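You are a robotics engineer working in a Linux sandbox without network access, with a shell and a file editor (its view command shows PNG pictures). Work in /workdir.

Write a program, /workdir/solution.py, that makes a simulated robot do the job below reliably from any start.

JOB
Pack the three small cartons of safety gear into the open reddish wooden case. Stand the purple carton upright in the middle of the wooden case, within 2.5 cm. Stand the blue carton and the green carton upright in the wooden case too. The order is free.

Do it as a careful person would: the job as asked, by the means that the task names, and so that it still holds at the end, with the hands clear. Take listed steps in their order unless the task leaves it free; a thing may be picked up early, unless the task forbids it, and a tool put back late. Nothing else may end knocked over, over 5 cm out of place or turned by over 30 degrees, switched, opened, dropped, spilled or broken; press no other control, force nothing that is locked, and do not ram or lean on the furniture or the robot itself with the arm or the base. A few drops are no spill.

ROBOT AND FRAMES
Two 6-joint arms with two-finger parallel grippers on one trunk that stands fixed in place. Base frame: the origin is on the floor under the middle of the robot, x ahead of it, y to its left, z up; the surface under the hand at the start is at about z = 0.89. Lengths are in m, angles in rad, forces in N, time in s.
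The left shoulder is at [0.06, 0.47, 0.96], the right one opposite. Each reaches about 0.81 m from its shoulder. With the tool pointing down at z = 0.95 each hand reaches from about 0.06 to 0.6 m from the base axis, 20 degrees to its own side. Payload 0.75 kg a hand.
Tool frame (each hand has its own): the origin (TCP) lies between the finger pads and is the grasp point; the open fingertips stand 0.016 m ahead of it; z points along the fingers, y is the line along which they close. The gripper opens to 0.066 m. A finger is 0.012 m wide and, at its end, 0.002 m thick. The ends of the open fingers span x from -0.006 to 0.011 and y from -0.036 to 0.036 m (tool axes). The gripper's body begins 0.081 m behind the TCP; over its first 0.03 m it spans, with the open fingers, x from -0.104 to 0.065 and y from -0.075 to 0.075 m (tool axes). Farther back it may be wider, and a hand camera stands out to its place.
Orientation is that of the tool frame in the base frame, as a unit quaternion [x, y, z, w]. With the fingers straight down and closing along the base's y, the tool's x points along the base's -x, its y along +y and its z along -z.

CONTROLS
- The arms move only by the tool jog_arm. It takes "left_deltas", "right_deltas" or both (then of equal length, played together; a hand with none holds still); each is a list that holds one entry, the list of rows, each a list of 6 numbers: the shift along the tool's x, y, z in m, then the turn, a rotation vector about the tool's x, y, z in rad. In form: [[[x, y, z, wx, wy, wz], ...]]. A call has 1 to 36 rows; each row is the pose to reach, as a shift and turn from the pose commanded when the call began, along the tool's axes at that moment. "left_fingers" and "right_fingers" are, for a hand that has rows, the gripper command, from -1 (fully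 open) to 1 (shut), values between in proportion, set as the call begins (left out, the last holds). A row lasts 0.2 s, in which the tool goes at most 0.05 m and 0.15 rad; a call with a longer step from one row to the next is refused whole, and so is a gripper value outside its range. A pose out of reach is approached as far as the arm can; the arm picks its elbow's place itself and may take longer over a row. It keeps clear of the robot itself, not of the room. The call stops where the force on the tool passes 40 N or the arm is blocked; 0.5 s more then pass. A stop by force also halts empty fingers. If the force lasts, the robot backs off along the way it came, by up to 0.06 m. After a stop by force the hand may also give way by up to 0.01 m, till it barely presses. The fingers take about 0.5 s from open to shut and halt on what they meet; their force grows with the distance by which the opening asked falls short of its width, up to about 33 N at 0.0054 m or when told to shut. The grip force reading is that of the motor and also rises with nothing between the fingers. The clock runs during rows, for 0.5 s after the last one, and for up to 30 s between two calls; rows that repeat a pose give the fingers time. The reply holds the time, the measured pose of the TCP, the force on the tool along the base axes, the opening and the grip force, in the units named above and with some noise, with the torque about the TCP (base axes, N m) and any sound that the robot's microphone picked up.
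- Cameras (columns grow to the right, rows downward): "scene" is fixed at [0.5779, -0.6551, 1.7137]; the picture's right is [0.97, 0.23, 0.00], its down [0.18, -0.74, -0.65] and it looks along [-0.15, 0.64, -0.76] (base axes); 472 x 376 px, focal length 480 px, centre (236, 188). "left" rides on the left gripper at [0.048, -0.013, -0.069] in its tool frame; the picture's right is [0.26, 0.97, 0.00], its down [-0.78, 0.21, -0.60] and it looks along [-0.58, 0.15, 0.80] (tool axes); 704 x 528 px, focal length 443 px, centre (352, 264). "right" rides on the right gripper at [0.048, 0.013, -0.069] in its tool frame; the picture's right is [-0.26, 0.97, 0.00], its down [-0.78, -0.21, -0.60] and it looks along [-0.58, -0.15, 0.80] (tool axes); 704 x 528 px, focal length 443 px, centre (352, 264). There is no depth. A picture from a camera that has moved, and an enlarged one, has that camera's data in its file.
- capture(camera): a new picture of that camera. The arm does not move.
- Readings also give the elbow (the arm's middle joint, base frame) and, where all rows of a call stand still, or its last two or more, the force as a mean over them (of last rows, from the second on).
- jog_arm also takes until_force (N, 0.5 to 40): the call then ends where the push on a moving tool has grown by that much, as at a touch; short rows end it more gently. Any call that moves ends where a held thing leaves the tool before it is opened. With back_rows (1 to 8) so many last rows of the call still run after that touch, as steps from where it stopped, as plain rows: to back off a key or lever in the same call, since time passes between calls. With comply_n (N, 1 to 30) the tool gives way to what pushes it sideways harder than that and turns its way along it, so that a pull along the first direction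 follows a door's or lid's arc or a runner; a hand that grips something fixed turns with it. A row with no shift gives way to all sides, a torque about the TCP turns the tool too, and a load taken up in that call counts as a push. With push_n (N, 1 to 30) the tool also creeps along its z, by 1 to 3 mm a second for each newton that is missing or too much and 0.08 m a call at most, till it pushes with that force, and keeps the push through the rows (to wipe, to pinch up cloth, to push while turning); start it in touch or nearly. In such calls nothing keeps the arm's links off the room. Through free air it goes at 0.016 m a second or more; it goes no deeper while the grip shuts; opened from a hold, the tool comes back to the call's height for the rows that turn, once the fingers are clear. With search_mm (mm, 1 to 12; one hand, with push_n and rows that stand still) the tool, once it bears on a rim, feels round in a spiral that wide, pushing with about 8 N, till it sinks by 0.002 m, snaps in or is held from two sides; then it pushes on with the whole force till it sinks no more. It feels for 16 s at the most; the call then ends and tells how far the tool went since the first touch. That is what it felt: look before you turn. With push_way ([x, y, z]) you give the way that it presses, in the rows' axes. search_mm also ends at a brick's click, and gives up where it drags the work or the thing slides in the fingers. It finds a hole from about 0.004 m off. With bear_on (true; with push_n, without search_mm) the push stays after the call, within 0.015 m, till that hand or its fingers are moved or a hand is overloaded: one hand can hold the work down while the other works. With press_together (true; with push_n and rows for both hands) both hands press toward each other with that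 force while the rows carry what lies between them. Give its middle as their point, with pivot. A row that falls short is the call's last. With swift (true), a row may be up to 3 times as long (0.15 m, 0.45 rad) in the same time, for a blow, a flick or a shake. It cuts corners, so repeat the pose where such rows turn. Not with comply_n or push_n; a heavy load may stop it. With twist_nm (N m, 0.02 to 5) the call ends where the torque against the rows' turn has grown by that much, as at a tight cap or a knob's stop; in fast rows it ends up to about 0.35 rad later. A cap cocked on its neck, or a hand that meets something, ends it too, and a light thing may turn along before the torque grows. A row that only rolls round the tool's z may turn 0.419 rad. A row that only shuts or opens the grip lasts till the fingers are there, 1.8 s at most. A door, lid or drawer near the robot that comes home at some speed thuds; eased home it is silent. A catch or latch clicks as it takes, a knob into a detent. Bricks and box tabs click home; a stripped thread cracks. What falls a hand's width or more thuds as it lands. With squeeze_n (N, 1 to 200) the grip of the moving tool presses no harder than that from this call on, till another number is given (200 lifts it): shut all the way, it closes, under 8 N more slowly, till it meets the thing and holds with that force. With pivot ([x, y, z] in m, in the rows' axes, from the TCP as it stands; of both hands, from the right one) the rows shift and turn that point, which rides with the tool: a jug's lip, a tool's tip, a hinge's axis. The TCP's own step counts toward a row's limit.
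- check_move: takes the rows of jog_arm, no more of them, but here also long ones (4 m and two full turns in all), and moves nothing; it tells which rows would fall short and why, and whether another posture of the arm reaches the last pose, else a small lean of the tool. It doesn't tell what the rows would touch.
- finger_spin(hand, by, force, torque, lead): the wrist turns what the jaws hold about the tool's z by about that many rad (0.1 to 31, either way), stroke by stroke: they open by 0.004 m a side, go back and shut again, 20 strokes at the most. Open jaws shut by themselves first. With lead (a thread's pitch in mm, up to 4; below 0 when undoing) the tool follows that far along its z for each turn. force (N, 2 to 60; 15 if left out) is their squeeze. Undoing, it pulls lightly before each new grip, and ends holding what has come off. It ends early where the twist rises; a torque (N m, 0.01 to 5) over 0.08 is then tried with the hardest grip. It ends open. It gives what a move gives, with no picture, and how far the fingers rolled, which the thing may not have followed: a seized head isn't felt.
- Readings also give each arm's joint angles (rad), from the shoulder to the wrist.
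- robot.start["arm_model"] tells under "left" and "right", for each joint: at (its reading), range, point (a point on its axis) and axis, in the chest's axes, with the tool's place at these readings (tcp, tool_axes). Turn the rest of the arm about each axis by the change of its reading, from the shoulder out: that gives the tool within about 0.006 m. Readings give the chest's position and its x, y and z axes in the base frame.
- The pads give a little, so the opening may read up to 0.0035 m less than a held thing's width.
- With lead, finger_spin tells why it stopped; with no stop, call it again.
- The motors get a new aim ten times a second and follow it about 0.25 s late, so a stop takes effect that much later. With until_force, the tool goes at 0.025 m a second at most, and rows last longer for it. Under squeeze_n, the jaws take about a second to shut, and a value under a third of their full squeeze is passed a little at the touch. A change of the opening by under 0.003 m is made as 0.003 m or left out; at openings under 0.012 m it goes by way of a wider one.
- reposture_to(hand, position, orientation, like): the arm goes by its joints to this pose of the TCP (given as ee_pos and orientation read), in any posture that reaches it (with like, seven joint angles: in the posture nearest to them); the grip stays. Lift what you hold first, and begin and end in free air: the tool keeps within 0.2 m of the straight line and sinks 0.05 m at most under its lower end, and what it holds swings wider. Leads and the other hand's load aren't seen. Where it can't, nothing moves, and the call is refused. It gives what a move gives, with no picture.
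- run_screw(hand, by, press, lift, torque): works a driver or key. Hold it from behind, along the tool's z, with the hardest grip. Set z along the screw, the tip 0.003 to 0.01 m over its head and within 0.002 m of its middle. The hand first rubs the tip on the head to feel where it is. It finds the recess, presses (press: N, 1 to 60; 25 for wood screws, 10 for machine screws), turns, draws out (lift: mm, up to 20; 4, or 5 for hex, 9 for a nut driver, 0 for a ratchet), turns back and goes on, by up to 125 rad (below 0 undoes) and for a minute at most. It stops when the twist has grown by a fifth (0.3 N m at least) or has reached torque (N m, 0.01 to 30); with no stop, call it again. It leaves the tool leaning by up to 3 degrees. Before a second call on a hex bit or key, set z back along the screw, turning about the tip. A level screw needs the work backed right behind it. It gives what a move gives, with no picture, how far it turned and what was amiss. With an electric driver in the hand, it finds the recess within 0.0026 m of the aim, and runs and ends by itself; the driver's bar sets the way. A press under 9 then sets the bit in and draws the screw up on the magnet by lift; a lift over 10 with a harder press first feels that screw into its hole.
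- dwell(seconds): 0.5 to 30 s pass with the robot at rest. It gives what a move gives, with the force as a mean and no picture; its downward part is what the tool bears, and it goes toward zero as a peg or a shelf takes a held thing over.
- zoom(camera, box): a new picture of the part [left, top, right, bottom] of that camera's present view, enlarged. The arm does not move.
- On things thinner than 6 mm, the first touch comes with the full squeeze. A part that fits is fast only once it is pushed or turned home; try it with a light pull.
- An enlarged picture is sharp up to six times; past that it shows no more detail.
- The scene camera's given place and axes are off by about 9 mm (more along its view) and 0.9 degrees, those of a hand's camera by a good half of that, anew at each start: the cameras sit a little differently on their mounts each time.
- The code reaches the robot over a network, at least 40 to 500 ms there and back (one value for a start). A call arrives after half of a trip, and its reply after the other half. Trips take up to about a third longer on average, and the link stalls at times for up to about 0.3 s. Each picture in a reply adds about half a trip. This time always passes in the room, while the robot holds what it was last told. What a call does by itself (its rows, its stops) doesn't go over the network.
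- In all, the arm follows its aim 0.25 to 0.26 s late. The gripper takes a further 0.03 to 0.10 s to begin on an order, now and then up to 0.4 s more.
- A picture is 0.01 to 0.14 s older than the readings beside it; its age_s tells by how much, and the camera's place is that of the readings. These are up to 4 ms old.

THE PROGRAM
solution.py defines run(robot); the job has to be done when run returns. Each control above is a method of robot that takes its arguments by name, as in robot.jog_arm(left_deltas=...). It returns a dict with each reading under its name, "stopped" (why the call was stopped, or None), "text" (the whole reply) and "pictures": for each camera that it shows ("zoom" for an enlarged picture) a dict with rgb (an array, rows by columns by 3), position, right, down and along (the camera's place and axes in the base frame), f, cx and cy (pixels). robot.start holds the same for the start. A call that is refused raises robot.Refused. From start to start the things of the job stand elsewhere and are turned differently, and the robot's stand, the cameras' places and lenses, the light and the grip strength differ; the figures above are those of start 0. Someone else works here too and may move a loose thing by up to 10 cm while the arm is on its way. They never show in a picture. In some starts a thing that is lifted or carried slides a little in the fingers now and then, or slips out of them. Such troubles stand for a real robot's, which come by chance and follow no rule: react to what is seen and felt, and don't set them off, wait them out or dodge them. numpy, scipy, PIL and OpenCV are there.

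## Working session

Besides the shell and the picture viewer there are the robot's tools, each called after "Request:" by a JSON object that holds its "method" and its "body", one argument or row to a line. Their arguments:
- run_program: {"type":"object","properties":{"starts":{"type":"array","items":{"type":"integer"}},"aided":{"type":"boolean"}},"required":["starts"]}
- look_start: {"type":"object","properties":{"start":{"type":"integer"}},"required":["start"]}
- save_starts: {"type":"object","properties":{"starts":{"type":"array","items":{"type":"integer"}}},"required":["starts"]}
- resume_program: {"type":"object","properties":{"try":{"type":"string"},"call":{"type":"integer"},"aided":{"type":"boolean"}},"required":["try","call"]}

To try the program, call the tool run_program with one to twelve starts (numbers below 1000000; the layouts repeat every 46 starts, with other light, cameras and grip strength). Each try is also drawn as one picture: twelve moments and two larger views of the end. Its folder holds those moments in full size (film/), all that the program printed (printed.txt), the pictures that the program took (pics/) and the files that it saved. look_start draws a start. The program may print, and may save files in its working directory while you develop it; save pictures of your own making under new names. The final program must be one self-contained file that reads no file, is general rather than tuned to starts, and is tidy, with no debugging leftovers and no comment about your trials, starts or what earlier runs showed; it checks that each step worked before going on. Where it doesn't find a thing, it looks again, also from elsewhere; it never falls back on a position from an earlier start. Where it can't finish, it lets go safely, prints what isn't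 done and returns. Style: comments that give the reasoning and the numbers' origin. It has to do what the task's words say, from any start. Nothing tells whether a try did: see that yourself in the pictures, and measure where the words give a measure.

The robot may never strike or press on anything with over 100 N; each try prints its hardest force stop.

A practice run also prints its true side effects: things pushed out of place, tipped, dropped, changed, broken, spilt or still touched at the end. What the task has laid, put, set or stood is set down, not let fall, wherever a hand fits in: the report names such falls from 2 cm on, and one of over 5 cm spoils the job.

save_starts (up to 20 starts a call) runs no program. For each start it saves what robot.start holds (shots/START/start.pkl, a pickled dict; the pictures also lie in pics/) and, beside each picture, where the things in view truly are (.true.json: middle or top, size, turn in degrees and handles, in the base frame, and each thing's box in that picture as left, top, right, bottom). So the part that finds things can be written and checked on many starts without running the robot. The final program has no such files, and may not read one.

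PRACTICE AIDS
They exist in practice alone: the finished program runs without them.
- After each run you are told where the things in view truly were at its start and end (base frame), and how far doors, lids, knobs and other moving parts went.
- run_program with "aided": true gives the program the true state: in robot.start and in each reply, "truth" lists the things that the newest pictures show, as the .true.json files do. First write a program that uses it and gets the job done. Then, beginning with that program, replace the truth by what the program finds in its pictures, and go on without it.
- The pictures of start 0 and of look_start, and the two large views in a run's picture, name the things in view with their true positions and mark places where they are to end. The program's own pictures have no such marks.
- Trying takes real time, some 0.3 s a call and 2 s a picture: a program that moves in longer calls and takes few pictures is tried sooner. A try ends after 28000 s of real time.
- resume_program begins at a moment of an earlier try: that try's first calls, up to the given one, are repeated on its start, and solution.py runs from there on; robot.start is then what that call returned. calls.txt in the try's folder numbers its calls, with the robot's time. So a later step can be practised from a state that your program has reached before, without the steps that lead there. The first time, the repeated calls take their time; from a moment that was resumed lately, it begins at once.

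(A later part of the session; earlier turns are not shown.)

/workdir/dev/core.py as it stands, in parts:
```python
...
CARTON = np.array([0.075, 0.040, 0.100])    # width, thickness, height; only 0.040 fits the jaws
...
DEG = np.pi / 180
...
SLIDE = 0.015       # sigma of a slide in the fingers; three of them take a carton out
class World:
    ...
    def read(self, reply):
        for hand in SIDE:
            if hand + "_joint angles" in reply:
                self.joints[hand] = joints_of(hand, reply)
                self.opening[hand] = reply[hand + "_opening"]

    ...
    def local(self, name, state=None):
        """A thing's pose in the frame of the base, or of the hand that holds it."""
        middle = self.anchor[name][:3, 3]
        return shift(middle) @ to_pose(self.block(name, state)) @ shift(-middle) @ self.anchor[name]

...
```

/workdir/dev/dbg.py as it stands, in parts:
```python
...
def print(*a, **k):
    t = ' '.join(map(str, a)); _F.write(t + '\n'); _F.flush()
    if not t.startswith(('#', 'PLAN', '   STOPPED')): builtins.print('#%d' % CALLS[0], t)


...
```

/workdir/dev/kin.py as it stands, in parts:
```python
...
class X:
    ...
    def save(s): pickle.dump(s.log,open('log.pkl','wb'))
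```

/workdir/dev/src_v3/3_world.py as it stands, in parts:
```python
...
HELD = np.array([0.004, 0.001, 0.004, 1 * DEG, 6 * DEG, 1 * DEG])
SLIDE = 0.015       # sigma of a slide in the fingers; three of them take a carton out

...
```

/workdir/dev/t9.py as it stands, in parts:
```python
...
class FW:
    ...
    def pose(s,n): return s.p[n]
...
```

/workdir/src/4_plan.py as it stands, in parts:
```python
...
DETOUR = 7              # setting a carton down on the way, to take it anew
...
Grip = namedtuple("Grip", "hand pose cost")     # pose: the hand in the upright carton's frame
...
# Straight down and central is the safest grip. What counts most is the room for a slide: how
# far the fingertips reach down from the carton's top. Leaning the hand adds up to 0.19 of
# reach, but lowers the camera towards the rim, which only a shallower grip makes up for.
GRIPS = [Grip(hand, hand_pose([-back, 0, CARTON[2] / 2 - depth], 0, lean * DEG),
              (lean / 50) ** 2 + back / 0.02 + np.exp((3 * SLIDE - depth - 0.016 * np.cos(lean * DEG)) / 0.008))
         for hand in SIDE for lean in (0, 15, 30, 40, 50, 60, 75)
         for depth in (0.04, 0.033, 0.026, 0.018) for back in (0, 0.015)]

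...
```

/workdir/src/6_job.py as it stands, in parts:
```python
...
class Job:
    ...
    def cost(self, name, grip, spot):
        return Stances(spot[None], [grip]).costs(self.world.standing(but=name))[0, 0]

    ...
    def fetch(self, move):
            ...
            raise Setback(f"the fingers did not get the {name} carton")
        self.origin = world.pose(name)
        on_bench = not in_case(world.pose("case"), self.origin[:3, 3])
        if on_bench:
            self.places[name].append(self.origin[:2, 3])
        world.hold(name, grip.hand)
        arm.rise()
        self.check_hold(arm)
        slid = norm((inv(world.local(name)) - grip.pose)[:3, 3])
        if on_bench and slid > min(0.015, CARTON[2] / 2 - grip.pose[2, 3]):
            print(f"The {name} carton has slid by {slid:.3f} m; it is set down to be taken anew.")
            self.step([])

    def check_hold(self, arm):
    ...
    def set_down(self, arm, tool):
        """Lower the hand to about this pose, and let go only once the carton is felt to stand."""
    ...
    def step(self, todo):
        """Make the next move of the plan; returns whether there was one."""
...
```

View /workdir/dev/ends029.png

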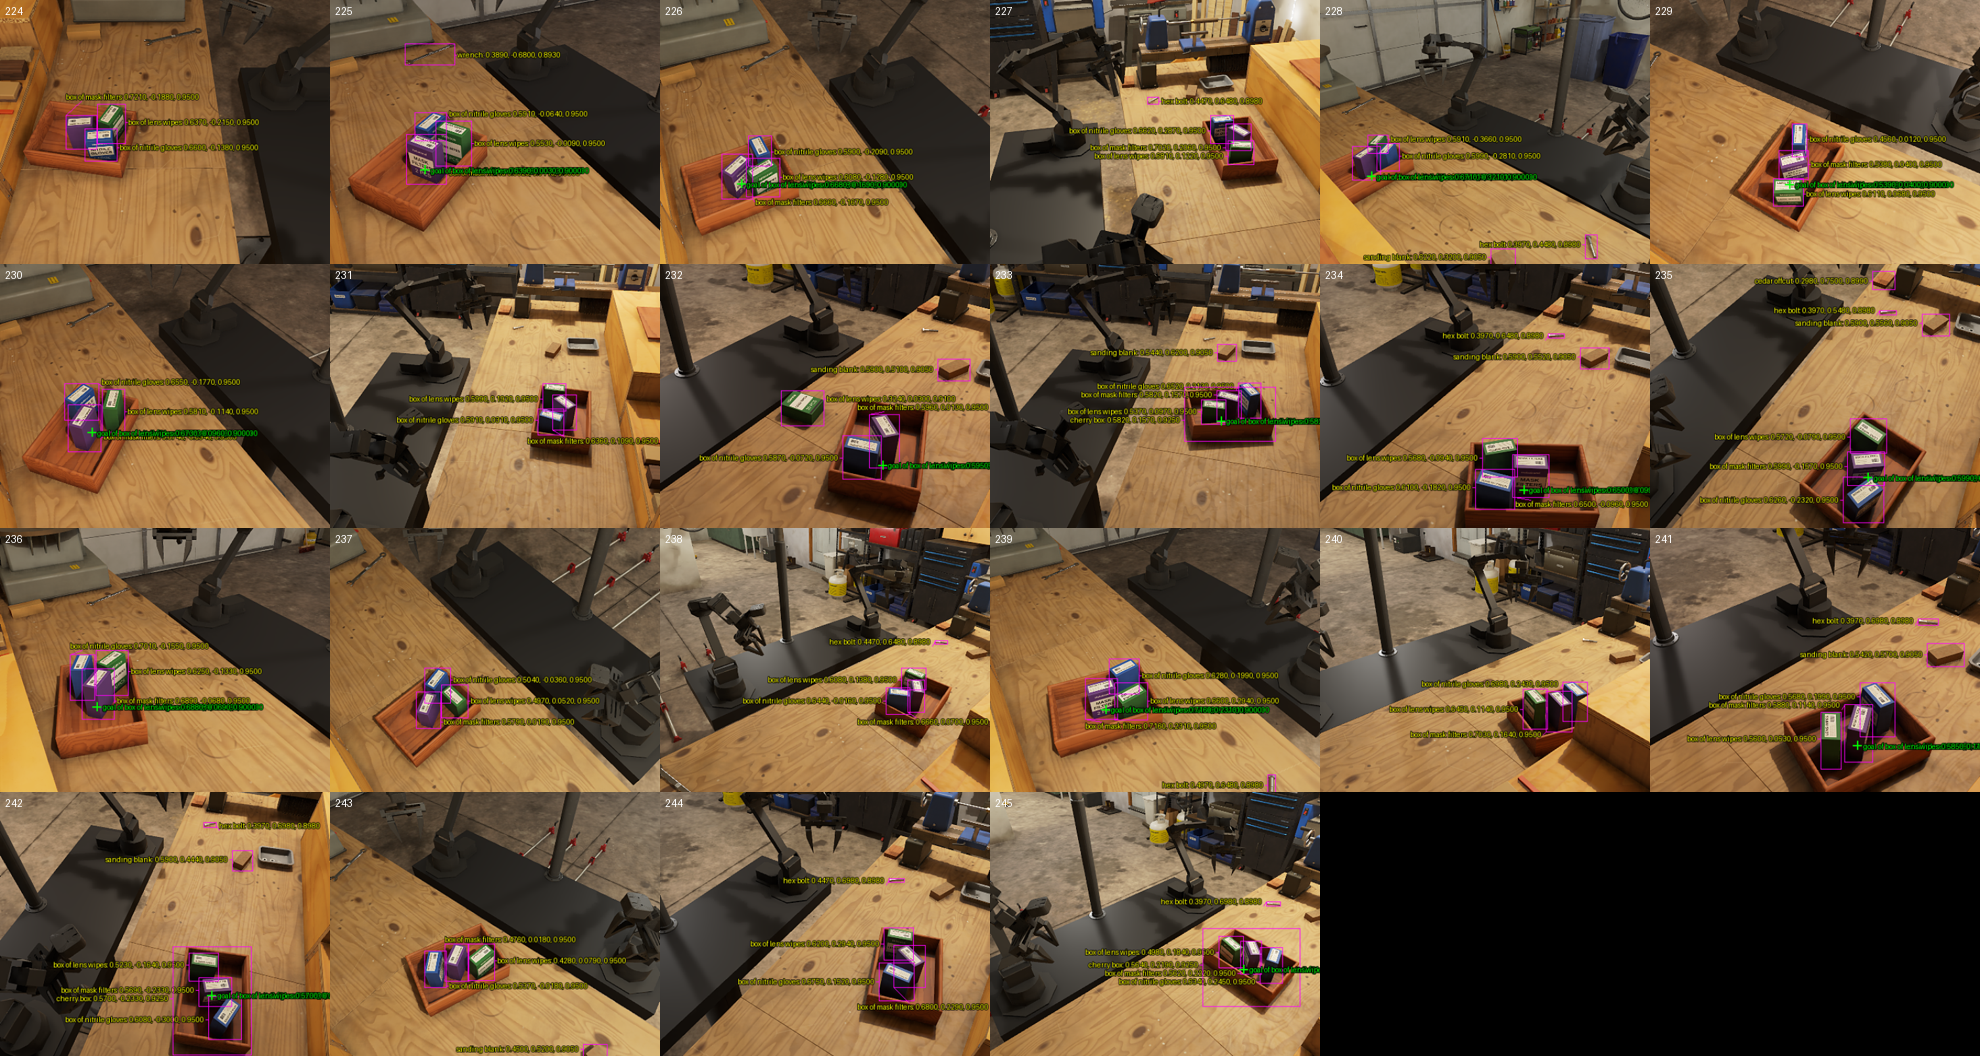

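```bash
cd /workdir && awk '$2>130 && $2<156' runs/028_start232/calls.txt; ls runs/028_start232/pics | grep png | tail -36 | head -18 | tr '\n' ' '; python - <<'E'
import glob,json,os
from PIL import Image, ImageDraw
fs=sorted(glob.glob('runs/028_start232/pics/*.png'))
fs=[f for f in fs if 112<=int(os.path.basename(f)[:3])<=141][-12:]
M=Image.new('RGB',(4*440,3*330))
for k,f in enumerate(fs):
    im=Image.open(f).convert('RGB'); im.thumbnail((440,330)); ImageDraw.Draw(im).text((5,5),os.path.basename(f),fill='yellow'); M.paste(im,(k%4*440,k//4*330))
M.save('dev/f232.png')
E
echo; for d in runs/025_start205 runs/025_start209 runs/025_start210 runs/026_start3 runs/026_start12; do echo == $d; grep -B5 -A9 "has slid" $d/trace.txt | grep -v "look" | cut -c1-140; done
```

```text
98 130.8 s jog_arm
99 131.0 s zoom
100 131.4 s capture
101 132.6 s jog_arm
102 133.9 s jog_arm
103 134.1 s capture
104 135.9 s jog_arm
105 138.4 s jog_arm
106 138.6 s capture
107 140.7 s jog_arm
108 143.2 s jog_arm
109 143.4 s capture
110 143.9 s zoom
111 144.3 s capture
112 147.4 s jog_arm
113 149.1 s jog_arm
114 150.0 s reposture_to
115 152.9 s jog_arm
116 154.4 s jog_arm
117 154.6 s capture
118 155.2 s capture
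119 155.7 s zoom
100_zoom.png 101_left.png 110_zoom.png 111_left.png 114_zoom.png 116_left.png 118_zoom.png 119_left.png 122_left.png 126_left.png 130_right.png 131_zoom.png 132_left.png 139_left.png 140_right.png 141_zoom.png 145_zoom.png 146_right.png 
== runs/025_start205
#20   l t27 fingers 0 -> 38.2 force 22.3
#21   l t29 n30 to [ 390   70 1092] miss [-2.1 -1.  -0.1] 0.7deg F[ 1 -2 -8] open 38.2 q4 52
The purple carton has slid by 0.033 m; it is set down to be taken anew.
PLAN purple left lean 71 d8 b22 to (-298,-11) cost 0.0/0.0 0.6s
#25   l t33 n9 to [ 388   70 1128] miss [-0.6 -0.1 -1.1] 0.2deg F[ 0 -2 -8] open 38.2 q4 56
#27   l t39 n60 to [ 368   56 1119] miss [ 1.3 -0.2 -0.8] 1.0deg F[-2 16 -4] open 38.2 q4 69
#31   l t41 n1 to [ 369   56 1118] miss [ 0.   0.8 -1.3] 0.5deg F[2 1 4] open 38.2 q4 70
#32   l t44 n23 to [ 369   56 1008] miss [ 0.1 -0.3 -0.2] 0.2deg F[ 0 -1  4] open 38.2 q4 66 nl
== runs/025_start209
#138   r t201 fingers 0 -> 38.1 force 17.0
#139   r t204 n30 to [ 482  -56 1100] miss [ 0.1 -0.9 -4.4] 0.6deg F[ 7  6 -3] open 37.8 q4 76
The green carton has slid by 0.029 m; it is set down to be taken anew.
PLAN green right lean 55 d7 b26 to (251,186) cost 0.0/0.0 0.6s
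#143   r t207 n9 to [ 482  -58 1132] miss [-0.1 -1.2  1.5] 0.2deg F[16 11  4] open 37.8 q4 74
#145   r t213 n60 to [ 454  -40 1120] miss [-1.4  0.4  1.9] 0.7deg F[10 16  2] open 37.8 q4 73
#149   r t216 n1 to [ 456  -40 1121] miss [-0.5  1.3 -0.3] 0.5deg F[11 24  6] open 37.8 q4 72
#150   r t220 n24 to [ 456  -40 1008] miss [1.4 1.5 3.8] 0.3deg F[1 1 5] open 37.8 q4 61 nl
== runs/025_start210
#58   l t70 fingers 0 -> 38.1 force 18.8
#59   l t72 n30 to [ 291  271 1098] miss [ 0.4  0.7 -1.7] 0.4deg F[  1  -1 -10] open 38.1 q4 89
The green carton has slid by 0.028 m; it is set down to be taken anew.
PLAN green left lean 49 d9 b30 to (-291,232) cost 0.0/0.0 1.4s
#63   l t76 n9 to [ 291  271 1135] miss [ 0.4 -0.9 -1.6] 0.3deg F[ -6  10 -11] open 38.1 q4 95
#64   l t77 n60 to [ 277  262 1117] miss [-0.3  1.  -0.4] 0.4deg F[2 0 4] open 38.1 q4 97
#68   l t79 n60 to [ 276  261 1116] miss [-0.2  0.1  0. ] 0.3deg F[ 2 -2  4] open 38.1 q4 97
== runs/026_start3
#106   l t166 fingers 0 -> 38.5 force 19.8
#107   l t168 n30 to [ 318  168 1088] miss [1.3 1.2 5.6] 0.6deg F[ 3 -2 -8] open 38.2 q4 71
The green carton has slid by 0.037 m; it is set down to be taken anew.
PLAN green left lean 30 d3 b3 to (86,241) cost 0.0/0.0 0.6s
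#111   l t172 n8 to [ 319  169 1124] miss [ 1.2 -0.6 -1.5] 0.1deg F[-10   9 -10] open 38.2 q4 76
#113   l t178 n60 to [ 316  167 1124] miss [ 1.1 -2.1 -0.2] 0.6deg F[ 1  3 -1] open 38.2 q4 80
#117   l t184 n24 to [ 317  167 1013] miss [-0.3  0.9 -3. ] 0.3deg F[ 0 -1  7] open 38.2 q4 61 nl
== runs/026_start12
#116   r t183 n30 to [ 416  127 1099] miss [ 2.6 -0.6 -4.9] 0.7deg F[ 6  6 -4] open 38.4 q4 38
#117   r t184 n4 to [ 418  127 1104] miss [-0.1  1.1  0.9] 0.4deg F[15 24  5] open 38.4 q4 37
The green carton has slid by 0.021 m; it is set down to be taken anew.
PLAN green right lean 42 d13 b-5 to (-124,313) cost 0.0/0.0 0.7s
#121   r t187 n5 to [ 418  128 1122] miss [-0.  -0.7  2.1] 0.1deg F[13 18  4] open 38.4 q4 35
#122   r t188 n60 to [ 412   69 1117] miss [ 2.4 -1.1 -2.1] 0.6deg F[ 9 14  1] open 38.4 q4 56
#126   r t194 n24 to [ 412   69 1001] miss [-2.3  3.1 -1.8] 0.7deg F[2 4 7] open 38.4 q4 42 nl
```

View /workdir/dev/f232.png

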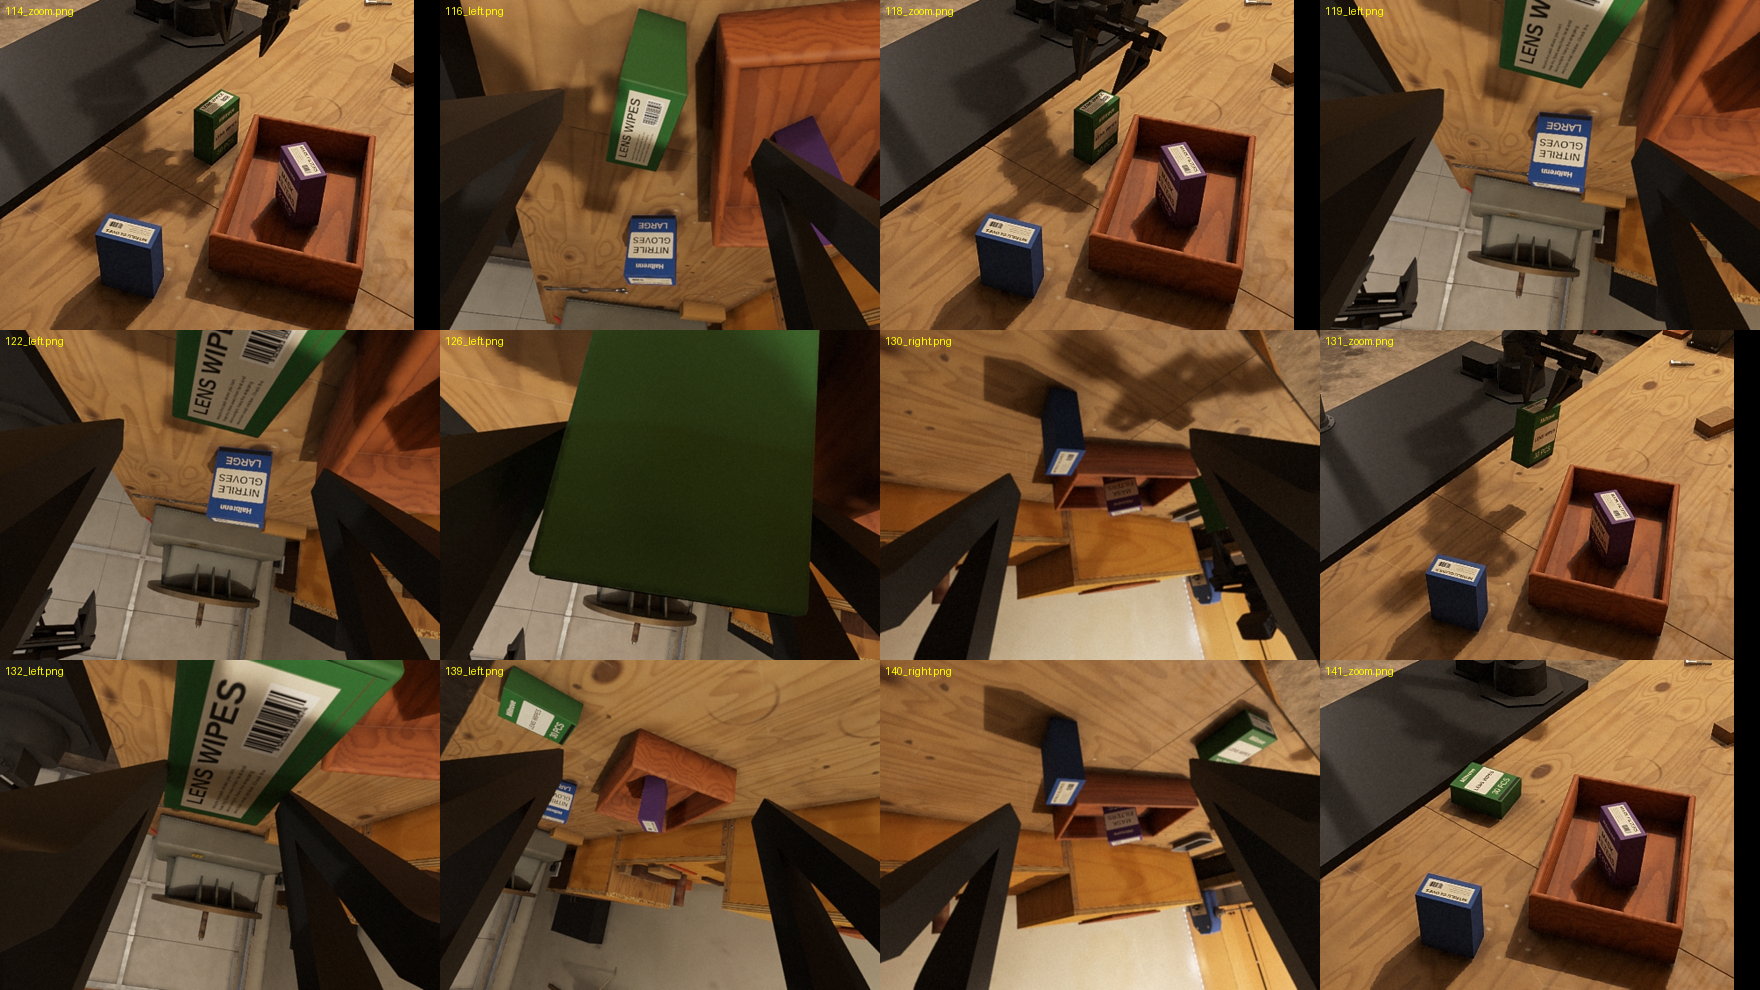

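```bash
cd /workdir && cp solution.py dev/final_v1.py && cp -r src dev/src_v1 && cat dev/t9.py; cat runs/025_*/trace.txt | grep "^PLAN" | grep -v none | awk '{print $5, $6}' | awk '$2 ~ /^d(40|33|26|18)$/ && $1 ~ /^(0|15|30|40|50|60|75)$/' | sort -k1n | uniq -c | tr '\n' ';'; echo; grep -h "has slid" runs/*/printed.txt | grep -o "0\.0[0-9][0-9]" | sort | tr '\n' ' '
```

```text
import sys,pickle,time;sys.path.insert(0,'dev')
from core import *
from col import truth
np.set_printoptions(precision=3,suppress=True,linewidth=170)
def P(x): return shift(x['centre'])@turn('z',x['yaw']*DEG)
def desc(m,poses):
    g=m.grip;lean=np.degrees(np.arcsin(g.pose[0,2]));others={k:v for k,v in poses.items() if k!=m.name}
    c=[Stances(p[None],[g]).costs(others)[0,0] for p in (m.source,m.target)]
    loc=(inv(poses['case'])@m.target)[:2,3]
    return f"{m.name[0]}{g.hand[0].upper()} l{lean:.0f} d{(0.05-g.pose[2,3])*1000:.0f} b{-g.pose[0,3]*1000:.0f} ({loc[0]*1000:.0f},{loc[1]*1000:.0f}) {c[0]:.1f}/{c[1]:.1f}{'' if in_case(poses['case'],m.target[:3,3]) else ' STAGE'}"
class FW:
    def __init__(s,p): s.p=p;s.holder=dict.fromkeys(THINGS)
    def pose(s,n): return s.p[n]
    def standing(s): return dict(s.p)
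if __name__=='__main__':
  for s in map(int,sys.argv[1:]):
    tr=truth(s)
    if len(tr)<4: print(s,'no case');continue
    poses={n:P(x) for n,x in tr.items()};todo=list(CARTONS);places={n:[] for n in CARTONS};o=[];t0=time.time();c0=None
    while todo and len(o)<7:
        pl=Planner(FW(poses),places,[]);c,m=pl.search(poses,todo);c0=c0 or c
        if m is None: o.append('STUCK');break
        o.append(desc(m,poses));places[m.name].append(m.source[:2,3]);poses={**poses,m.name:m.target}
        if in_case(poses['case'],m.target[:3,3]): todo.remove(m.name)
    print(s,'%.1f'%c0,' | '.join(o),'%.1fs'%(time.time()-t0),flush=True)
      2 0 d40;      1 15 d33;      4 15 d40;      7 30 d33;     11 30 d40;      5 40 d33;      2 40 d40;      1 50 d26;      5 50 d33;      3 50 d40;      1 60 d26;      1 60 d33;      5 60 d40;      1 75 d40;
0.016 0.017 0.018 0.018 0.020 0.021 0.021 0.023 0.025 0.027 0.028 0.029 0.029 0.030 0.032 0.033 0.033 0.036 0.037 0.037 0.040 0.041 0.041 0.042 0.044 0.044 
```

```bash
cd /workdir && python - <<'E'
p='src/6_job.py'; s=open(p).read()
old='''        slid = norm((inv(world.local(name)) - grip.pose)[:3, 3])
        if on_bench and slid > min(0.015, CARTON[2] / 2 - grip.pose[2, 3]):
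            print(f"The {name} carton has slid by {slid:.3f} m; it is set down to be taken anew.")
            self.step([])
'''
new='''        held = Grip(grip.hand, inv(world.local(name)), 0)
        slid = norm((held.pose - grip.pose)[:3, 3])
        if on_bench and slid > 0.015:
            print(f"The {name} carton has slid by {slid:.3f} m; it is set down to be taken anew.")
            # It may hang by the very fingertips, so it goes straight back down if there is room.
            if self.cost(name, held, self.origin) < allowed + DETOUR:
                self.set_down(arm, self.origin @ held.pose)
            else:
                self.step([])
'''
assert old in s; open(p,'w').write(s.replace(old,new))
E
bash dev/mk.sh; (python dev/t9.py $(seq 0 45) > dev/plan_old.txt 2>&1) ; python - <<'E'
p='/workdir/src/4_plan.py'; s=open(p).read()
old='''              (lean / 50) ** 2 + back / 0.02 + np.exp((3 * SLIDE - depth - 0.016 * np.cos(lean * DEG)) / 0.008))
         for hand in SIDE for lean in (0, 15, 30, 40, 50, 60, 75)
         for depth in (0.04, 0.033, 0.026, 0.018) for back in (0, 0.015)]'''
new='''              (lean / 50) ** 2 + back / 0.02 + np.exp(4 - (depth + 0.016 * np.cos(lean * DEG)) / SLIDE))
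         for hand in SIDE for lean in (0, 15, 30, 40, 50, 60, 75)
         for depth in (0.052, 0.046, 0.04, 0.033, 0.026, 0.018) for back in (0, 0.015)]'''
assert old in s; open(p,'w').write(s.replace(old,new))
E
bash dev/mk.sh; python dev/t9.py $(seq 0 45) > dev/plan_new.txt 2>&1; for f in old new; do echo $f; grep -o " d[0-9]*" dev/plan_$f.txt | sort | uniq -c | tr '\n' ';'; echo; grep -o "STAGE\|STUCK" dev/plan_$f.txt | sort | uniq -c; python - <<E
import re,numpy as np
t=open('dev/plan_$f.txt').read()
c=np.array([[float(a),float(b)] for a,b in re.findall(r'([\d.]+)/([\d.]+)',t)]); print('take/leave cost mean',c.mean(0).round(2),'90%',np.percentile(c,90,axis=0).round(1),'max',c.max(0),'time',np.mean([float(x) for x in re.findall(r'([\d.]+)s\n',t)]).round(1))
E
done
```

```text
Still running in the background as job /tmp/bash_jobs.1000/40a24435b6b0 (pid 8594).
```

```bash
cat /tmp/bash_jobs.1000/40a24435b6b0/stdout /tmp/bash_jobs.1000/40a24435b6b0/stderr; cd /workdir; head -8 dev/plan_old.txt | cut -c1-200; head -8 dev/plan_new.txt | cut -c1-200
```

```text
old
      1  d18;     13  d26;     58  d33;     61  d40;
     13 STAGE
take/leave cost mean [0.59 2.38] 90% [1.1 5.6] max [15.8 13. ] time 8.8
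new
      2  d18;      8  d26;     49  d33;     24  d40;     13  d46;     38  d52;
     14 STAGE
take/leave cost mean [0.59 2.63] 90% [1.1 6. ] max [15.8 13. ] time 12.1
0 17.5 pR l60 d40 b-0 (0,0) 0.0/1.2 | bR l40 d33 b15 (50,70) 0.0/3.2 | gR l40 d33 b15 (-50,80) 0.0/6.2 4.4s
1 12.6 pL l40 d33 b15 (0,0) 0.6/0.4 | bL l60 d33 b-0 (40,70) 0.2/2.1 | gL l30 d33 b15 (40,-80) 0.0/1.9 6.8s
2 46.7 pR l75 d40 b15 (193,-14) 15.8/1.2 STAGE | pL l50 d40 b-0 (0,0) 2.3/0.7 | gL l40 d26 b15 (-40,-70) 3.4/1.0 | bR l40 d33 b-0 (40,80) 0.6/3.2 11.9s
3 7.7 bL l40 d40 b15 (20,-80) 0.0/0.8 | pL l30 d40 b-0 (-0,0) 1.2/0.3 | gL l30 d40 b15 (-40,70) 0.0/1.3 10.5s
4 29.3 pR l50 d26 b-0 (0,0) 4.7/0.3 | bR l30 d33 b15 (-50,-70) 0.0/3.3 | gL l0 d40 b-0 (-348,-193) 0.0/0.0 STAGE | gR l30 d33 b15 (50,-80) 0.0/5.6 9.6s
5 8.6 pR l30 d40 b-0 (0,0) 0.0/0.0 | bR l30 d40 b-0 (-30,70) 0.0/1.8 | gR l50 d33 b15 (20,-80) 1.1/1.2 9.4s
6 33.6 pR l60 d33 b15 (0,-0) 0.0/4.1 | bR l75 d26 b15 (50,-70) 0.1/8.0 | gR l50 d33 b-0 (-40,-80) 0.0/5.9 4.2s
7 18.4 pR l50 d40 b15 (0,0) 0.1/1.6 | bR l40 d33 b-0 (-40,80) 1.0/5.6 | gL l40 d33 b15 (40,80) 0.0/3.7 9.9s
0 22.1 pR l60 d46 b-0 (0,0) 0.0/1.6 | bR l40 d33 b15 (50,70) 0.0/3.2 | gR l40 d33 b15 (-50,80) 0.0/6.2 7.5s
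1 17.5 pL l40 d33 b15 (0,0) 0.6/0.4 | gL l30 d46 b15 (40,-70) 0.0/2.9 | bL l60 d33 b-0 (40,70) 0.2/2.1 9.6s
2 54.5 pR l75 d40 b15 (193,-14) 15.8/1.2 STAGE | pL l60 d52 b-0 (0,0) 2.3/1.1 | gR l50 d33 b15 (40,-70) 0.1/6.2 | bR l40 d40 b15 (30,70) 0.9/3.2 18.7s
3 10.4 bL l40 d46 b-0 (30,-80) 0.3/1.9 | pL l30 d52 b-0 (-0,0) 1.3/0.3 | gL l30 d40 b15 (-40,70) 0.0/1.3 16.5s
4 35.4 pR l0 d52 b-0 (-176,-206) 0.1/0.1 STAGE | pR l50 d52 b-0 (0,0) 0.1/0.4 | bR l30 d33 b15 (50,-50) 0.0/6.0 | gL l0 d52 b-0 (-413,-181) 0.0/0.0 STAGE | gR l40 d33 b15 (-50,-70) 0.0/4.0 18.6s
5 12.9 pR l30 d52 b-0 (0,0) 0.1/0.1 | bR l30 d52 b-0 (-30,70) 0.0/3.0 | gR l50 d33 b15 (20,-80) 1.1/1.6 14.6s
6 38.2 pR l60 d33 b15 (0,-0) 0.0/4.1 | bR l75 d26 b15 (50,-70) 0.1/8.0 | gR l50 d33 b-0 (-40,-80) 0.0/5.9 6.5s
7 23.2 pR l50 d40 b15 (0,0) 0.1/1.6 | bR l40 d33 b-0 (-40,80) 1.0/5.6 | gL l40 d33 b15 (40,80) 0.0/3.7 14.9s
```

```bash
cd /workdir && python - <<'E'
p='src/4_plan.py'; s=open(p).read()
old='''# far the fingertips reach down from the carton's top. Leaning the hand adds up to 0.19 of
# reach, but lowers the camera towards the rim, which only a shallower grip makes up for.
'''
new='''# far the fingertips reach down from the carton's top. The deepest grip leaves 15 mm between
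# the carton and the gripper's body. Leaning the hand adds up to 0.19 of reach, but lowers
# the camera towards the rim, which only a shallower grip makes up for.
'''
assert old in s; open(p,'w').write(s.replace(old,new))
p='src/3_world.py'; s=open(p).read()
old="three of them take a carton out"; assert old in s
open(p,'w').write(s.replace(old,"three or four of them take a carton out"))
E
grep -n "0.052\|np.exp(4" src/4_plan.py; grep -n "self.origin @ held" src/6_job.py; bash dev/mk.sh dbg; python -c "import solution"; rm -f trace.txt
```

```text
18:              (lean / 50) ** 2 + back / 0.02 + np.exp(4 - (depth + 0.016 * np.cos(lean * DEG)) / SLIDE))
20:         for depth in (0.052, 0.046, 0.04, 0.033, 0.026, 0.018) for back in (0, 0.015)]
179:                self.set_down(arm, self.origin @ held.pose)
```

Request:
{"method": "run_program", "body": {
  "starts": [232,69,205,209,210,224,226,234,235,239],
  "aided": true
}}

```text
start 232: the program ran to its end; ended at 224 s after 165 calls; force stops 0; side effects: none; picture: runs/030_start232/film.png
truly, at the start (base frame, m): box of mask filters middle [0.353, 0.04, 0.94], turned 90.0 degrees; cherry box top [0.595, 0.016, 0.9], turned -159.0 degrees; box of nitrile gloves middle [0.484, -0.228, 0.94], turned -160.0 degrees; box of lens wipes middle [0.41, 0.06, 0.94], turned 90.0 degrees; cherry box middle [0.595, 0.016, 0.925], turned -159.0 degrees
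truly, at the end (base frame, m): box of mask filters middle [0.597, 0.014, 0.95], turned -69.0 degrees; cherry box top [0.595, 0.016, 0.9], turned -159.0 degrees; box of nitrile gloves middle [0.587, -0.074, 0.95], turned -159.0 degrees; box of lens wipes middle [0.607, 0.094, 0.95], turned 126.0 degrees; sanding blank middle [0.59, 0.51, 0.905], turned 70.0 degrees
#165 All cartons are packed.

start 69: the program ran to its end; ended at 259 s after 189 calls; force stops 0; side effects: none; picture: runs/030_start69/film.png
truly, at the start (base frame, m): box of mask filters middle [0.291, 0.131, 0.94], turned 90.0 degrees; cherry box top [0.612, 0.145, 0.9], turned 23.0 degrees; box of nitrile gloves middle [0.413, -0.08, 0.94], turned -156.0 degrees; box of lens wipes middle [0.32, 0.303, 0.94], turned -59.0 degrees; cherry box middle [0.612, 0.145, 0.925], turned 23.0 degrees
truly, at the end (base frame, m): box of mask filters middle [0.613, 0.142, 0.95], turned 144.0 degrees; cherry box top [0.612, 0.145, 0.9], turned 23.0 degrees; box of nitrile gloves middle [0.611, 0.067, 0.95], turned -6.0 degrees; box of lens wipes middle [0.612, 0.22, 0.95], turned -52.0 degrees
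#139 The blue carton has slid by 0.025 m; it is set down to be taken anew.
#189 All cartons are packed.

start 205: the program ran to its end; ended at 148 s after 124 calls; force stops 0; side effects: none; picture: runs/030_start205/film.png
truly, at the start (base frame, m): box of mask filters middle [0.393, 0.055, 0.94], turned 90.0 degrees; cherry box top [0.689, 0.09, 0.9], turned 5.0 degrees; box of nitrile gloves middle [0.39, -0.075, 0.94], turned 150.0 degrees; box of lens wipes middle [0.515, 0.277, 0.94], turned -21.0 degrees; cherry box middle [0.689, 0.09, 0.925], turned 5.0 degrees
truly, at the end (base frame, m): box of mask filters middle [0.688, 0.088, 0.95], turned 125.0 degrees; box of nitrile gloves middle [0.654, 0.025, 0.95], turned 155.0 degrees; box of lens wipes middle [0.643, 0.165, 0.95], turned 5.0 degrees; wrench middle [0.489, -0.68, 0.893], turned 20.0 degrees
#124 All cartons are packed.

start 209: the program ran to its end; ended at 251 s after 170 calls; force stops 0; side effects: none; picture: runs/030_start209/film.png
truly, at the start (base frame, m): box of mask filters middle [0.389, -0.214, 0.94], turned 90.0 degrees; cherry box top [0.664, -0.287, 0.9], turned 91.0 degrees; box of nitrile gloves middle [0.418, -0.348, 0.94], turned 84.0 degrees; box of lens wipes middle [0.527, 0.087, 0.94], turned -46.0 degrees; hex bolt middle [0.497, 0.698, 0.898], turned 40.0 degrees; sanding blank middle [0.69, 0.422, 0.905], turned 70.0 degrees; cherry box middle [0.664, -0.287, 0.925], turned 91.0 degrees
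truly, at the end (base frame, m): box of mask filters middle [0.664, -0.289, 0.95], turned -164.0 degrees; cherry box top [0.664, -0.287, 0.9], turned 91.0 degrees; box of nitrile gloves middle [0.584, -0.337, 0.95], turned 16.0 degrees; box of lens wipes middle [0.596, -0.251, 0.95], turned -163.0 degrees
#170 All cartons are packed.

start 210: the program ran to its end; ended at 215 s after 182 calls; force stops 0; side effects: none; picture: runs/030_start210/film.png
truly, at the start (base frame, m): box of mask filters middle [0.288, 0.039, 0.94], turned 90.0 degrees; cherry box top [0.613, 0.066, 0.9], turned 5.0 degrees; box of nitrile gloves middle [0.405, -0.189, 0.94], turned -78.0 degrees; box of lens wipes middle [0.306, 0.275, 0.94], turned -150.0 degrees; cherry box middle [0.613, 0.066, 0.925], turned 5.0 degrees
truly, at the end (base frame, m): box of mask filters middle [0.615, 0.063, 0.95], turned 139.0 degrees; cherry box top [0.613, 0.066, 0.9], turned 5.0 degrees; box of nitrile gloves middle [0.58, -0.017, 0.95], turned -131.0 degrees; box of lens wipes middle [0.565, 0.151, 0.95], turned -175.0 degrees; sanding blank middle [0.513, 0.62, 0.905], turned 70.0 degrees
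#24 The purple carton has slid by 0.024 m; it is set down to be taken anew.
#63 Trying anew: the way to the purple carton's spot is not as planned
#104 The green carton has slid by 0.025 m; it is set down to be taken anew.
#112 Trying anew: the green carton does not meet the ground where it should
#182 All cartons are packed.

start 224: the program ran to its end; ended at 312 s after 222 calls; force stops 0; side effects: none; picture: runs/030_start224/film.png
truly, at the start (base frame, m): box of mask filters middle [0.426, -0.155, 0.94], turned 90.0 degrees; cherry box top [0.722, -0.19, 0.9], turned 80.0 degrees; box of nitrile gloves middle [0.38, -0.327, 0.94], turned 116.0 degrees; box of lens wipes middle [0.426, 0.123, 0.94], turned -20.0 degrees
truly, at the end (base frame, m): box of mask filters middle [0.722, -0.189, 0.95], turned 20.0 degrees; box of nitrile gloves middle [0.636, -0.214, 0.95], turned -146.0 degrees; box of lens wipes middle [0.67, -0.137, 0.95], turned -175.0 degrees; sanding blank middle [0.64, 0.453, 0.905], turned 70.0 degrees
#66 The green carton has slid by 0.016 m; it is set down to be taken anew.
#169 The blue carton has slid by 0.023 m; it is set down to be taken anew.
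#222 All cartons are packed.

start 226: the program ran to its end; ended at 265 s after 171 calls; force stops 0; side effects: none; picture: runs/030_start226/film.png
truly, at the start (base frame, m): box of mask filters middle [0.35, -0.252, 0.94], turned 90.0 degrees; cherry box top [0.668, -0.169, 0.9], turned -89.0 degrees; box of nitrile gloves middle [0.394, -0.346, 0.94], turned 82.0 degrees; box of lens wipes middle [0.419, -0.022, 0.94], turned -38.0 degrees; hex bolt middle [0.397, 0.648, 0.898], turned 40.0 degrees; sanding blank middle [0.59, 0.39, 0.905], turned 70.0 degrees; hex nut middle [0.686, 0.426, 0.899], turned 1.0 degrees; hex nut middle [0.719, 0.429, 0.899], turned -1.0 degrees; screw tray middle [0.73, 0.45, 0.905], turned 4.0 degrees; hex nut middle [0.75, 0.425, 0.898], turned 2.0 degrees
truly, at the end (base frame, m): box of mask filters middle [0.669, -0.166, 0.95], turned -163.0 degrees; cherry box top [0.668, -0.169, 0.9], turned -89.0 degrees; box of nitrile gloves middle [0.59, -0.208, 0.95], turned 76.0 degrees; box of lens wipes middle [0.597, -0.129, 0.95], turned -163.0 degrees; sanding blank middle [0.59, 0.39, 0.905], turned 70.0 degrees
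#171 All cartons are packed.

start 234: the program ran to its end; ended at 283 s after 230 calls; force stops 0; side effects: none; picture: runs/030_start234/film.png
truly, at the start (base frame, m): box of mask filters middle [0.383, -0.054, 0.94], turned 90.0 degrees; cherry box top [0.65, -0.099, 0.9], turned -59.0 degrees; box of nitrile gloves middle [0.3, -0.187, 0.94], turned -151.0 degrees; box of lens wipes middle [0.282, 0.162, 0.94], turned 168.0 degrees; cherry box middle [0.65, -0.099, 0.925], turned -59.0 degrees
truly, at the end (base frame, m): box of mask filters middle [0.65, -0.098, 0.95], turned 31.0 degrees; cherry box top [0.65, -0.099, 0.9], turned -59.0 degrees; box of nitrile gloves middle [0.61, -0.169, 0.95], turned -165.0 degrees; box of lens wipes middle [0.557, -0.098, 0.95], turned -165.0 degrees; hex bolt middle [0.397, 0.648, 0.898], turned 40.0 degrees; sanding blank middle [0.59, 0.552, 0.905], turned 70.0 degrees
#141 The green carton has slid by 0.040 m; it is set down to be taken anew.
#230 All cartons are packed.

start 235: the program ran to its end; ended at 182 s after 157 calls; force stops 0; side effects: none; picture: runs/030_start235/film.png
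truly, at the start (base frame, m): box of mask filters middle [0.297, 0.061, 0.94], turned 90.0 degrees; cherry box top [0.599, -0.155, 0.9], turned 170.0 degrees; box of nitrile gloves middle [0.339, -0.115, 0.94], turned 111.0 degrees; box of lens wipes middle [0.481, 0.072, 0.94], turned -162.0 degrees; cherry box middle [0.599, -0.155, 0.925], turned 170.0 degrees
truly, at the end (base frame, m): box of mask filters middle [0.599, -0.155, 0.95], turned 50.0 degrees; cherry box top [0.599, -0.155, 0.9], turned 170.0 degrees; box of nitrile gloves middle [0.616, -0.229, 0.95], turned 65.0 degrees; box of lens wipes middle [0.582, -0.07, 0.95], turned -175.0 degrees; hex bolt middle [0.397, 0.548, 0.898], turned 40.0 degrees; sanding blank middle [0.59, 0.556, 0.905], turned 70.0 degrees; cedar offcut middle [0.298, 0.75, 0.899], turned 87.0 degrees
truly, parts that move: tailstock crank turns from 0 (shut) to 1440 (open) degrees: 0 at the start, 0 to 0 on the way, 0 at the end
#109 The green carton has slid by 0.019 m; it is set down to be taken anew.
#157 All cartons are packed.

start 239: the program ran to its end; ended at 144 s after 128 calls; force stops 0; side effects: none; picture: runs/030_start239/film.png
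truly, at the start (base frame, m): box of mask filters middle [0.423, 0.063, 0.94], turned 90.0 degrees; cherry box top [0.716, 0.231, 0.9], turned -103.0 degrees; box of nitrile gloves middle [0.468, -0.078, 0.94], turned -37.0 degrees; box of lens wipes middle [0.426, 0.226, 0.94], turned 46.0 degrees; cherry box middle [0.716, 0.231, 0.925], turned -103.0 degrees
truly, at the end (base frame, m): box of mask filters middle [0.717, 0.229, 0.95], turned 167.0 degrees; cherry box top [0.716, 0.231, 0.9], turned -103.0 degrees; box of nitrile gloves middle [0.631, 0.207, 0.95], turned 2.0 degrees; box of lens wipes middle [0.657, 0.287, 0.95], turned 2.0 degrees; hex bolt middle [0.497, 0.648, 0.898], turned 40.0 degrees
#128 All cartons are packed.
```

```bash
cd /workdir && echo == 210; awk '/^#9[89] |^#1[01][0-9] |^#12[0-4] /{p=1} /^#125 /{exit} p' runs/030_start210/trace.txt | cut -c1-165; echo == 210 first; grep -A26 "purple carton has slid" runs/030_start210/trace.txt | cut -c1-150 | head -16; echo == 234; grep "PLAN\|slid\|Trying" runs/030_start234/trace.txt; grep -B4 -A14 "has slid" runs/030_start234/trace.txt | cut -c1-150
```

```text
== 210
#98   l t126 n15 to [303 278 957] miss [1.9 1.  0.3] 0.7deg F[ 0 -2  7] open 66.0 q4 63 nl
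#99 look left: c(-3,1,-1;-1) p(-3,3,0;1) b(-3,1,0;-0) G(-3,3,0;-0)  cal lr 0.2s
#100   l t129 fingers 0 -> 38.5 force 17.1
#101   l t131 n30 to [ 305  278 1100] miss [-0.9  2.5 -4. ] 0.7deg F[  2   0 -10] open 38.3 q4 87
#102 look right: C(-3,1,-1;-1) P(-3,3,0;1) B(-3,1,0;-0) g*[2,33,l30]?(-3,3,25;-0)  cal lr 0.1s
#103 look scene: C(-3,1,-1;-1) P(-3,3,0;1) B(-3,1,0;-0) G*[6,9,l26](-4,2,0;-0)  cal lr 0.1s
#104 look left: C(-3,1,-1;-1) p(-3,3,0;1) b(-3,1,0;-0) G*[4,8,l26](-3,3,0;-0)  cal lr 0.1s
The green carton has slid by 0.025 m; it is set down to be taken anew.
#105   l t132 n1 to [ 306  280 1096] miss [-1.  -0.1  1.2] 0.4deg F[ -7  10 -10] open 38.3 q4 87
#106   l t135 n22 to [306 280 994] miss [ 1.8  1.3 -1.2] 0.6deg F[ 1 -2  6] open 38.3 q4 69 nl
#107   l t136 n1 to [306 280 986] miss [ 0.7  0.5 -2. ] 0.3deg F[ 1 -2  6] open 38.3 q4 68 nl
#108   l t137 n1 to [306 280 979] miss [1.  0.6 2.4] 0.5deg F[-1 -5 20] open 38.5 q4 67 nl
#109   l t138 n1 to [306 280 972] miss [1.7 0.9 6.2] 1.0deg F[-2 -2 24] open 38.5 q4 66 nl
#110   l t139 n1 to [306 280 965] miss [2.3 1.1 9.1] 1.6deg F[-4  0 26] open 38.5 q4 65 nl
#111   l t140 n1 to [306 280 958] miss [ 2.8  1.3 11.9] 2.0deg F[-7  4 26] open 38.5 q4 64 nl
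#112   l t141 n1 to [306 280 951] miss [ 3.2  1.7 12.1] 1.7deg F[-5  3 29] open 38.5 q4 63 nl
Trying anew: the green carton does not meet the ground where it should
#113   l t144 n33 to [ 310  281 1119] miss [ 0.1  1.  -1.2] 0.4deg F[ -6  10 -10] open 38.3 q4 89
#114 look left: C(-3,1,-1;-1) p(-3,3,0;1) b(-3,1,0;-0) g*[4,8,l26](-0,4,-19;-0)  cal lr 0.2s
#115 look right: C(-3,1,-1;-1) P(-3,3,0;1) B(-3,1,0;-0) g*[4,8,l26](-0,5,-19;-0)  cal lr 0.1s
#116 look scene: C(-3,1,-1;-1) P(-3,3,0;1) B(-3,1,0;-0) g*[4,8,l26](-0,5,-19;-0)  cal lr 0.1s
PLAN green left lean 26 d8 b-4 to (-40,90) cost 0.0/2.6 0.7s
#117   l t149 n60 to [ 567  154 1126] miss [-1.  -1.8  3.2] 0.4deg F[-19  15 -12] open 38.3 q4 67
#118 look right: C(-3,1,-1;-1) P(-3,3,0;1) B(-3,1,0;-0) G*[7,26,l28](-3,1,1;-2)  cal lr 0.2s
#119 look scene: C(-3,1,-1;-1) P(-3,3,0;0) B(-3,1,0;-0) G*[7,27,l27](-4,2,2;-2)  cal lr 0.1s
#120 look left: c(-3,1,-1;-1) p(-3,3,0;1) b(-3,1,0;-0) G*[7,26,l28](-4,3,2;-2)  cal lr 0.1s
#121   l t151 n60 to [ 570  155 1108] miss [-0.3  2.1 -0.9] 0.5deg F[ 3 -2  6] open 38.3 q4 68
#122 look right: C(-3,1,-1;-1) P(-3,3,0;0) B(-3,1,0;-0) G*[7,26,l28](-3,2,2;-2)  cal lr 0.2s
#123 look scene: C(-3,1,-1;-1) P(-3,3,0;0) B(-3,1,0;-0) G*[8,27,l28](-4,2,4;-2)  cal lr 0.1s
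#124 look left: c(-3,1,-1;-1) p(-3,3,0;0) b(-3,1,0;-0) G*[7,26,l28](-3,2,4;-2)  cal lr 0.1s
== 210 first
The purple carton has slid by 0.024 m; it is set down to be taken anew.
#25   l t36 n1 to [ 284   35 1087] miss [1.2 0.8 0.6] 0.3deg F[-9 13 -8] open 38.5 q4 53
#26   l t39 n23 to [284  35 980] miss [-0.5  0.6 -1.7] 0.6deg F[ 2 -1  6] open 38.5 q4 37 nl
#27   l t40 n1 to [284  35 971] miss [ 0.  -0.8  1.7] 0.3deg F[ 2 -1  9] open 38.5 q4 36 nl
#28   l t41 n1 to [284  35 964] miss [-0.3 -2.8  8.1] 0.9deg F[ 3 -4 10] open 38.5 q4 35 nl
#29   l t42 n1 to [284  35 970] miss [-0.  -2.4  1.6] 0.8deg F[ 2 -4  5] open 38.5 q4 35 nl
#30   l t44 fingers 66 -> 66.0 force 0.0
#31   l t45 n16 to [ 284   33 1042] miss [-0.9 -0.3  0.5] 0.4deg F[ 0  0 -9] open 66.0 q4 45
PLAN purple left lean 50 d46 b-0 to (0,-0) cost 0.1/0.7 8.6s
#32   l t56 n60 to [ 284  117 1070] miss [2.5 0.1 2.5] 0.6deg F[ 0  0 -9] open 66.0 q4 76
#33   l t57 fingers 66 -> 66.0 force 0.0
#34 look scene: C(-4,1,-1;-1) P(-4,1,0;0) B(-4,1,0;-0) G(-4,2,0;-0)  cal lr 0.1s
#35 look left: c(-4,1,-0;-1) P(-4,1,-0;0) B(-4,1,0;-0) g(-4,2,0;-0)  cal lr 0.2s
#36   l t59 n60 to [ 284   39 1041] miss [-0.5  0.2 -1.1] 0.6deg F[ 2 -2  7] open 66.0 q4 39
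#37 look scene: C(-4,1,-1;-1) P(-4,1,-0;0) B(-4,1,0;-0) G(-4,2,0;-0)  cal lr 0.1s
#38 look left: c(-4,1,-1;-1) P(-4,1,0;0) B(-4,1,0;-0) g(-4,2,0;-0)  cal lr 0.2s
== 234
PLAN purple right lean 15 d52 b-0 to (176,206) cost 0.1/0.1 6.5s
PLAN purple right lean 16 d54 b1 to (193,210) cost 0.0/0.1 3.5s
PLAN purple right lean 50 d52 b-0 to (-0,-0) cost 0.0/0.5 6.0s
PLAN purple right lean 49 d55 b1 to (-0,-0) cost 0.0/0.5 2.7s
PLAN blue right lean 30 d46 b15 to (50,50) cost 0.0/9.0 3.0s
PLAN blue right lean 29 d51 b14 to (-40,70) cost 0.0/5.3 2.3s
PLAN green left lean 0 d52 b-0 to (379,180) cost 0.0/0.0 2.2s
The green carton has slid by 0.040 m; it is set down to be taken anew.
PLAN green left lean 0 d52 b-0 to (379,180) cost 0.0/0.0 2.5s
PLAN green left lean -0 d54 b-1 to (380,180) cost 0.0/0.0 2.4s
PLAN green right lean 40 d26 b-0 to (50,80) cost 0.0/7.6 0.4s
PLAN green right lean 38 d29 b2 to (50,80) cost 0.0/10.7 0.4s
PLAN none
PLAN none
#138   l t176 n30 to [ 285  161 1080] miss [-0.5 -2.1 -1.5] 0.8deg F[-10  13  -9] open 38.4 q4 95
#139 look right: C<655,-98,924> P(3,2,0;2) B(4,2,1;0) g*[0,53,l-0]?(2,0,41;0)  cal lr 0.2s
#140 look scene: C<655,-98,924> p(3,2,0;2) b(4,2,1;0) G*[-2,13,l4](1,0,0;0)  cal lr 0.2s
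#141 look left: C<655,-98,924> p(3,2,0;2) b(4,2,1;0) G*[-5,12,l6](3,-0,-1;0)  cal lr 0.2s
The green carton has slid by 0.040 m; it is set down to be taken anew.
#142   l t178 n1 to [ 280  163 1078] miss [ 3.3 -1.2 -0.7] 0.2deg F[ 10 -15   7] open 38.4 q4 89
#143   l t181 n19 to [280 163 990] miss [-1.1 -0.1 -0.4] 0.1deg F[ 1 -2  6] open 38.4 q4 73 nl
#144   l t182 n1 to [280 163 982] miss [-1.5  0.4 -0. ] 0.2deg F[ 0 -2  6] open 38.4 q4 72 nl
#145   l t183 n1 to [280 163 975] miss [-1.1 -0.4  2.3] 0.4deg F[ 1 -4 13] open 38.4 q4 71 nl
#146   l t184 n1 to [280 163 968] miss [-1.4 -0.8  8.4] 0.9deg F[ 2 -5 24] open 38.4 q4 69 nl
#147   l t184 n1 to [280 163 975] miss [-0.5 -1.3  3.1] 0.4deg F[-9 12  0] open 38.4 q4 70 nl
#148   l t187 fingers 66 -> 66.1 force 0.0
#149   l t188 n14 to [ 279  162 1042] miss [0.3 2.2 1.1] 0.4deg F[ 0 -2 -9] open 66.1 q4 82
PLAN green left lean 0 d52 b-0 to (379,180) cost 0.0/0.0 2.5s
#150   l t192 n60 to [ 252  168 1070] miss [-1.  -1.5  2.4] 0.4deg F[ 2 -1 -9] open 66.1 q4 92
#151   l t194 fingers 66 -> 66.1 force 0.0
#152 look scene: C<655,-98,924> p(3,2,0;2) b(4,2,1;0) G(3,1,0;0)  cal lr 0.2s
#153 look left: C<655,-98,924> p(3,2,0;2) b(4,2,1;0) G(3,1,-0;0)  cal lr 0.2s
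#154   l t195 n60 to [ 283  162 1041] miss [-2.8  1.3 -0.9] 0.3deg F[0 0 6] open 66.1 q4 87
```

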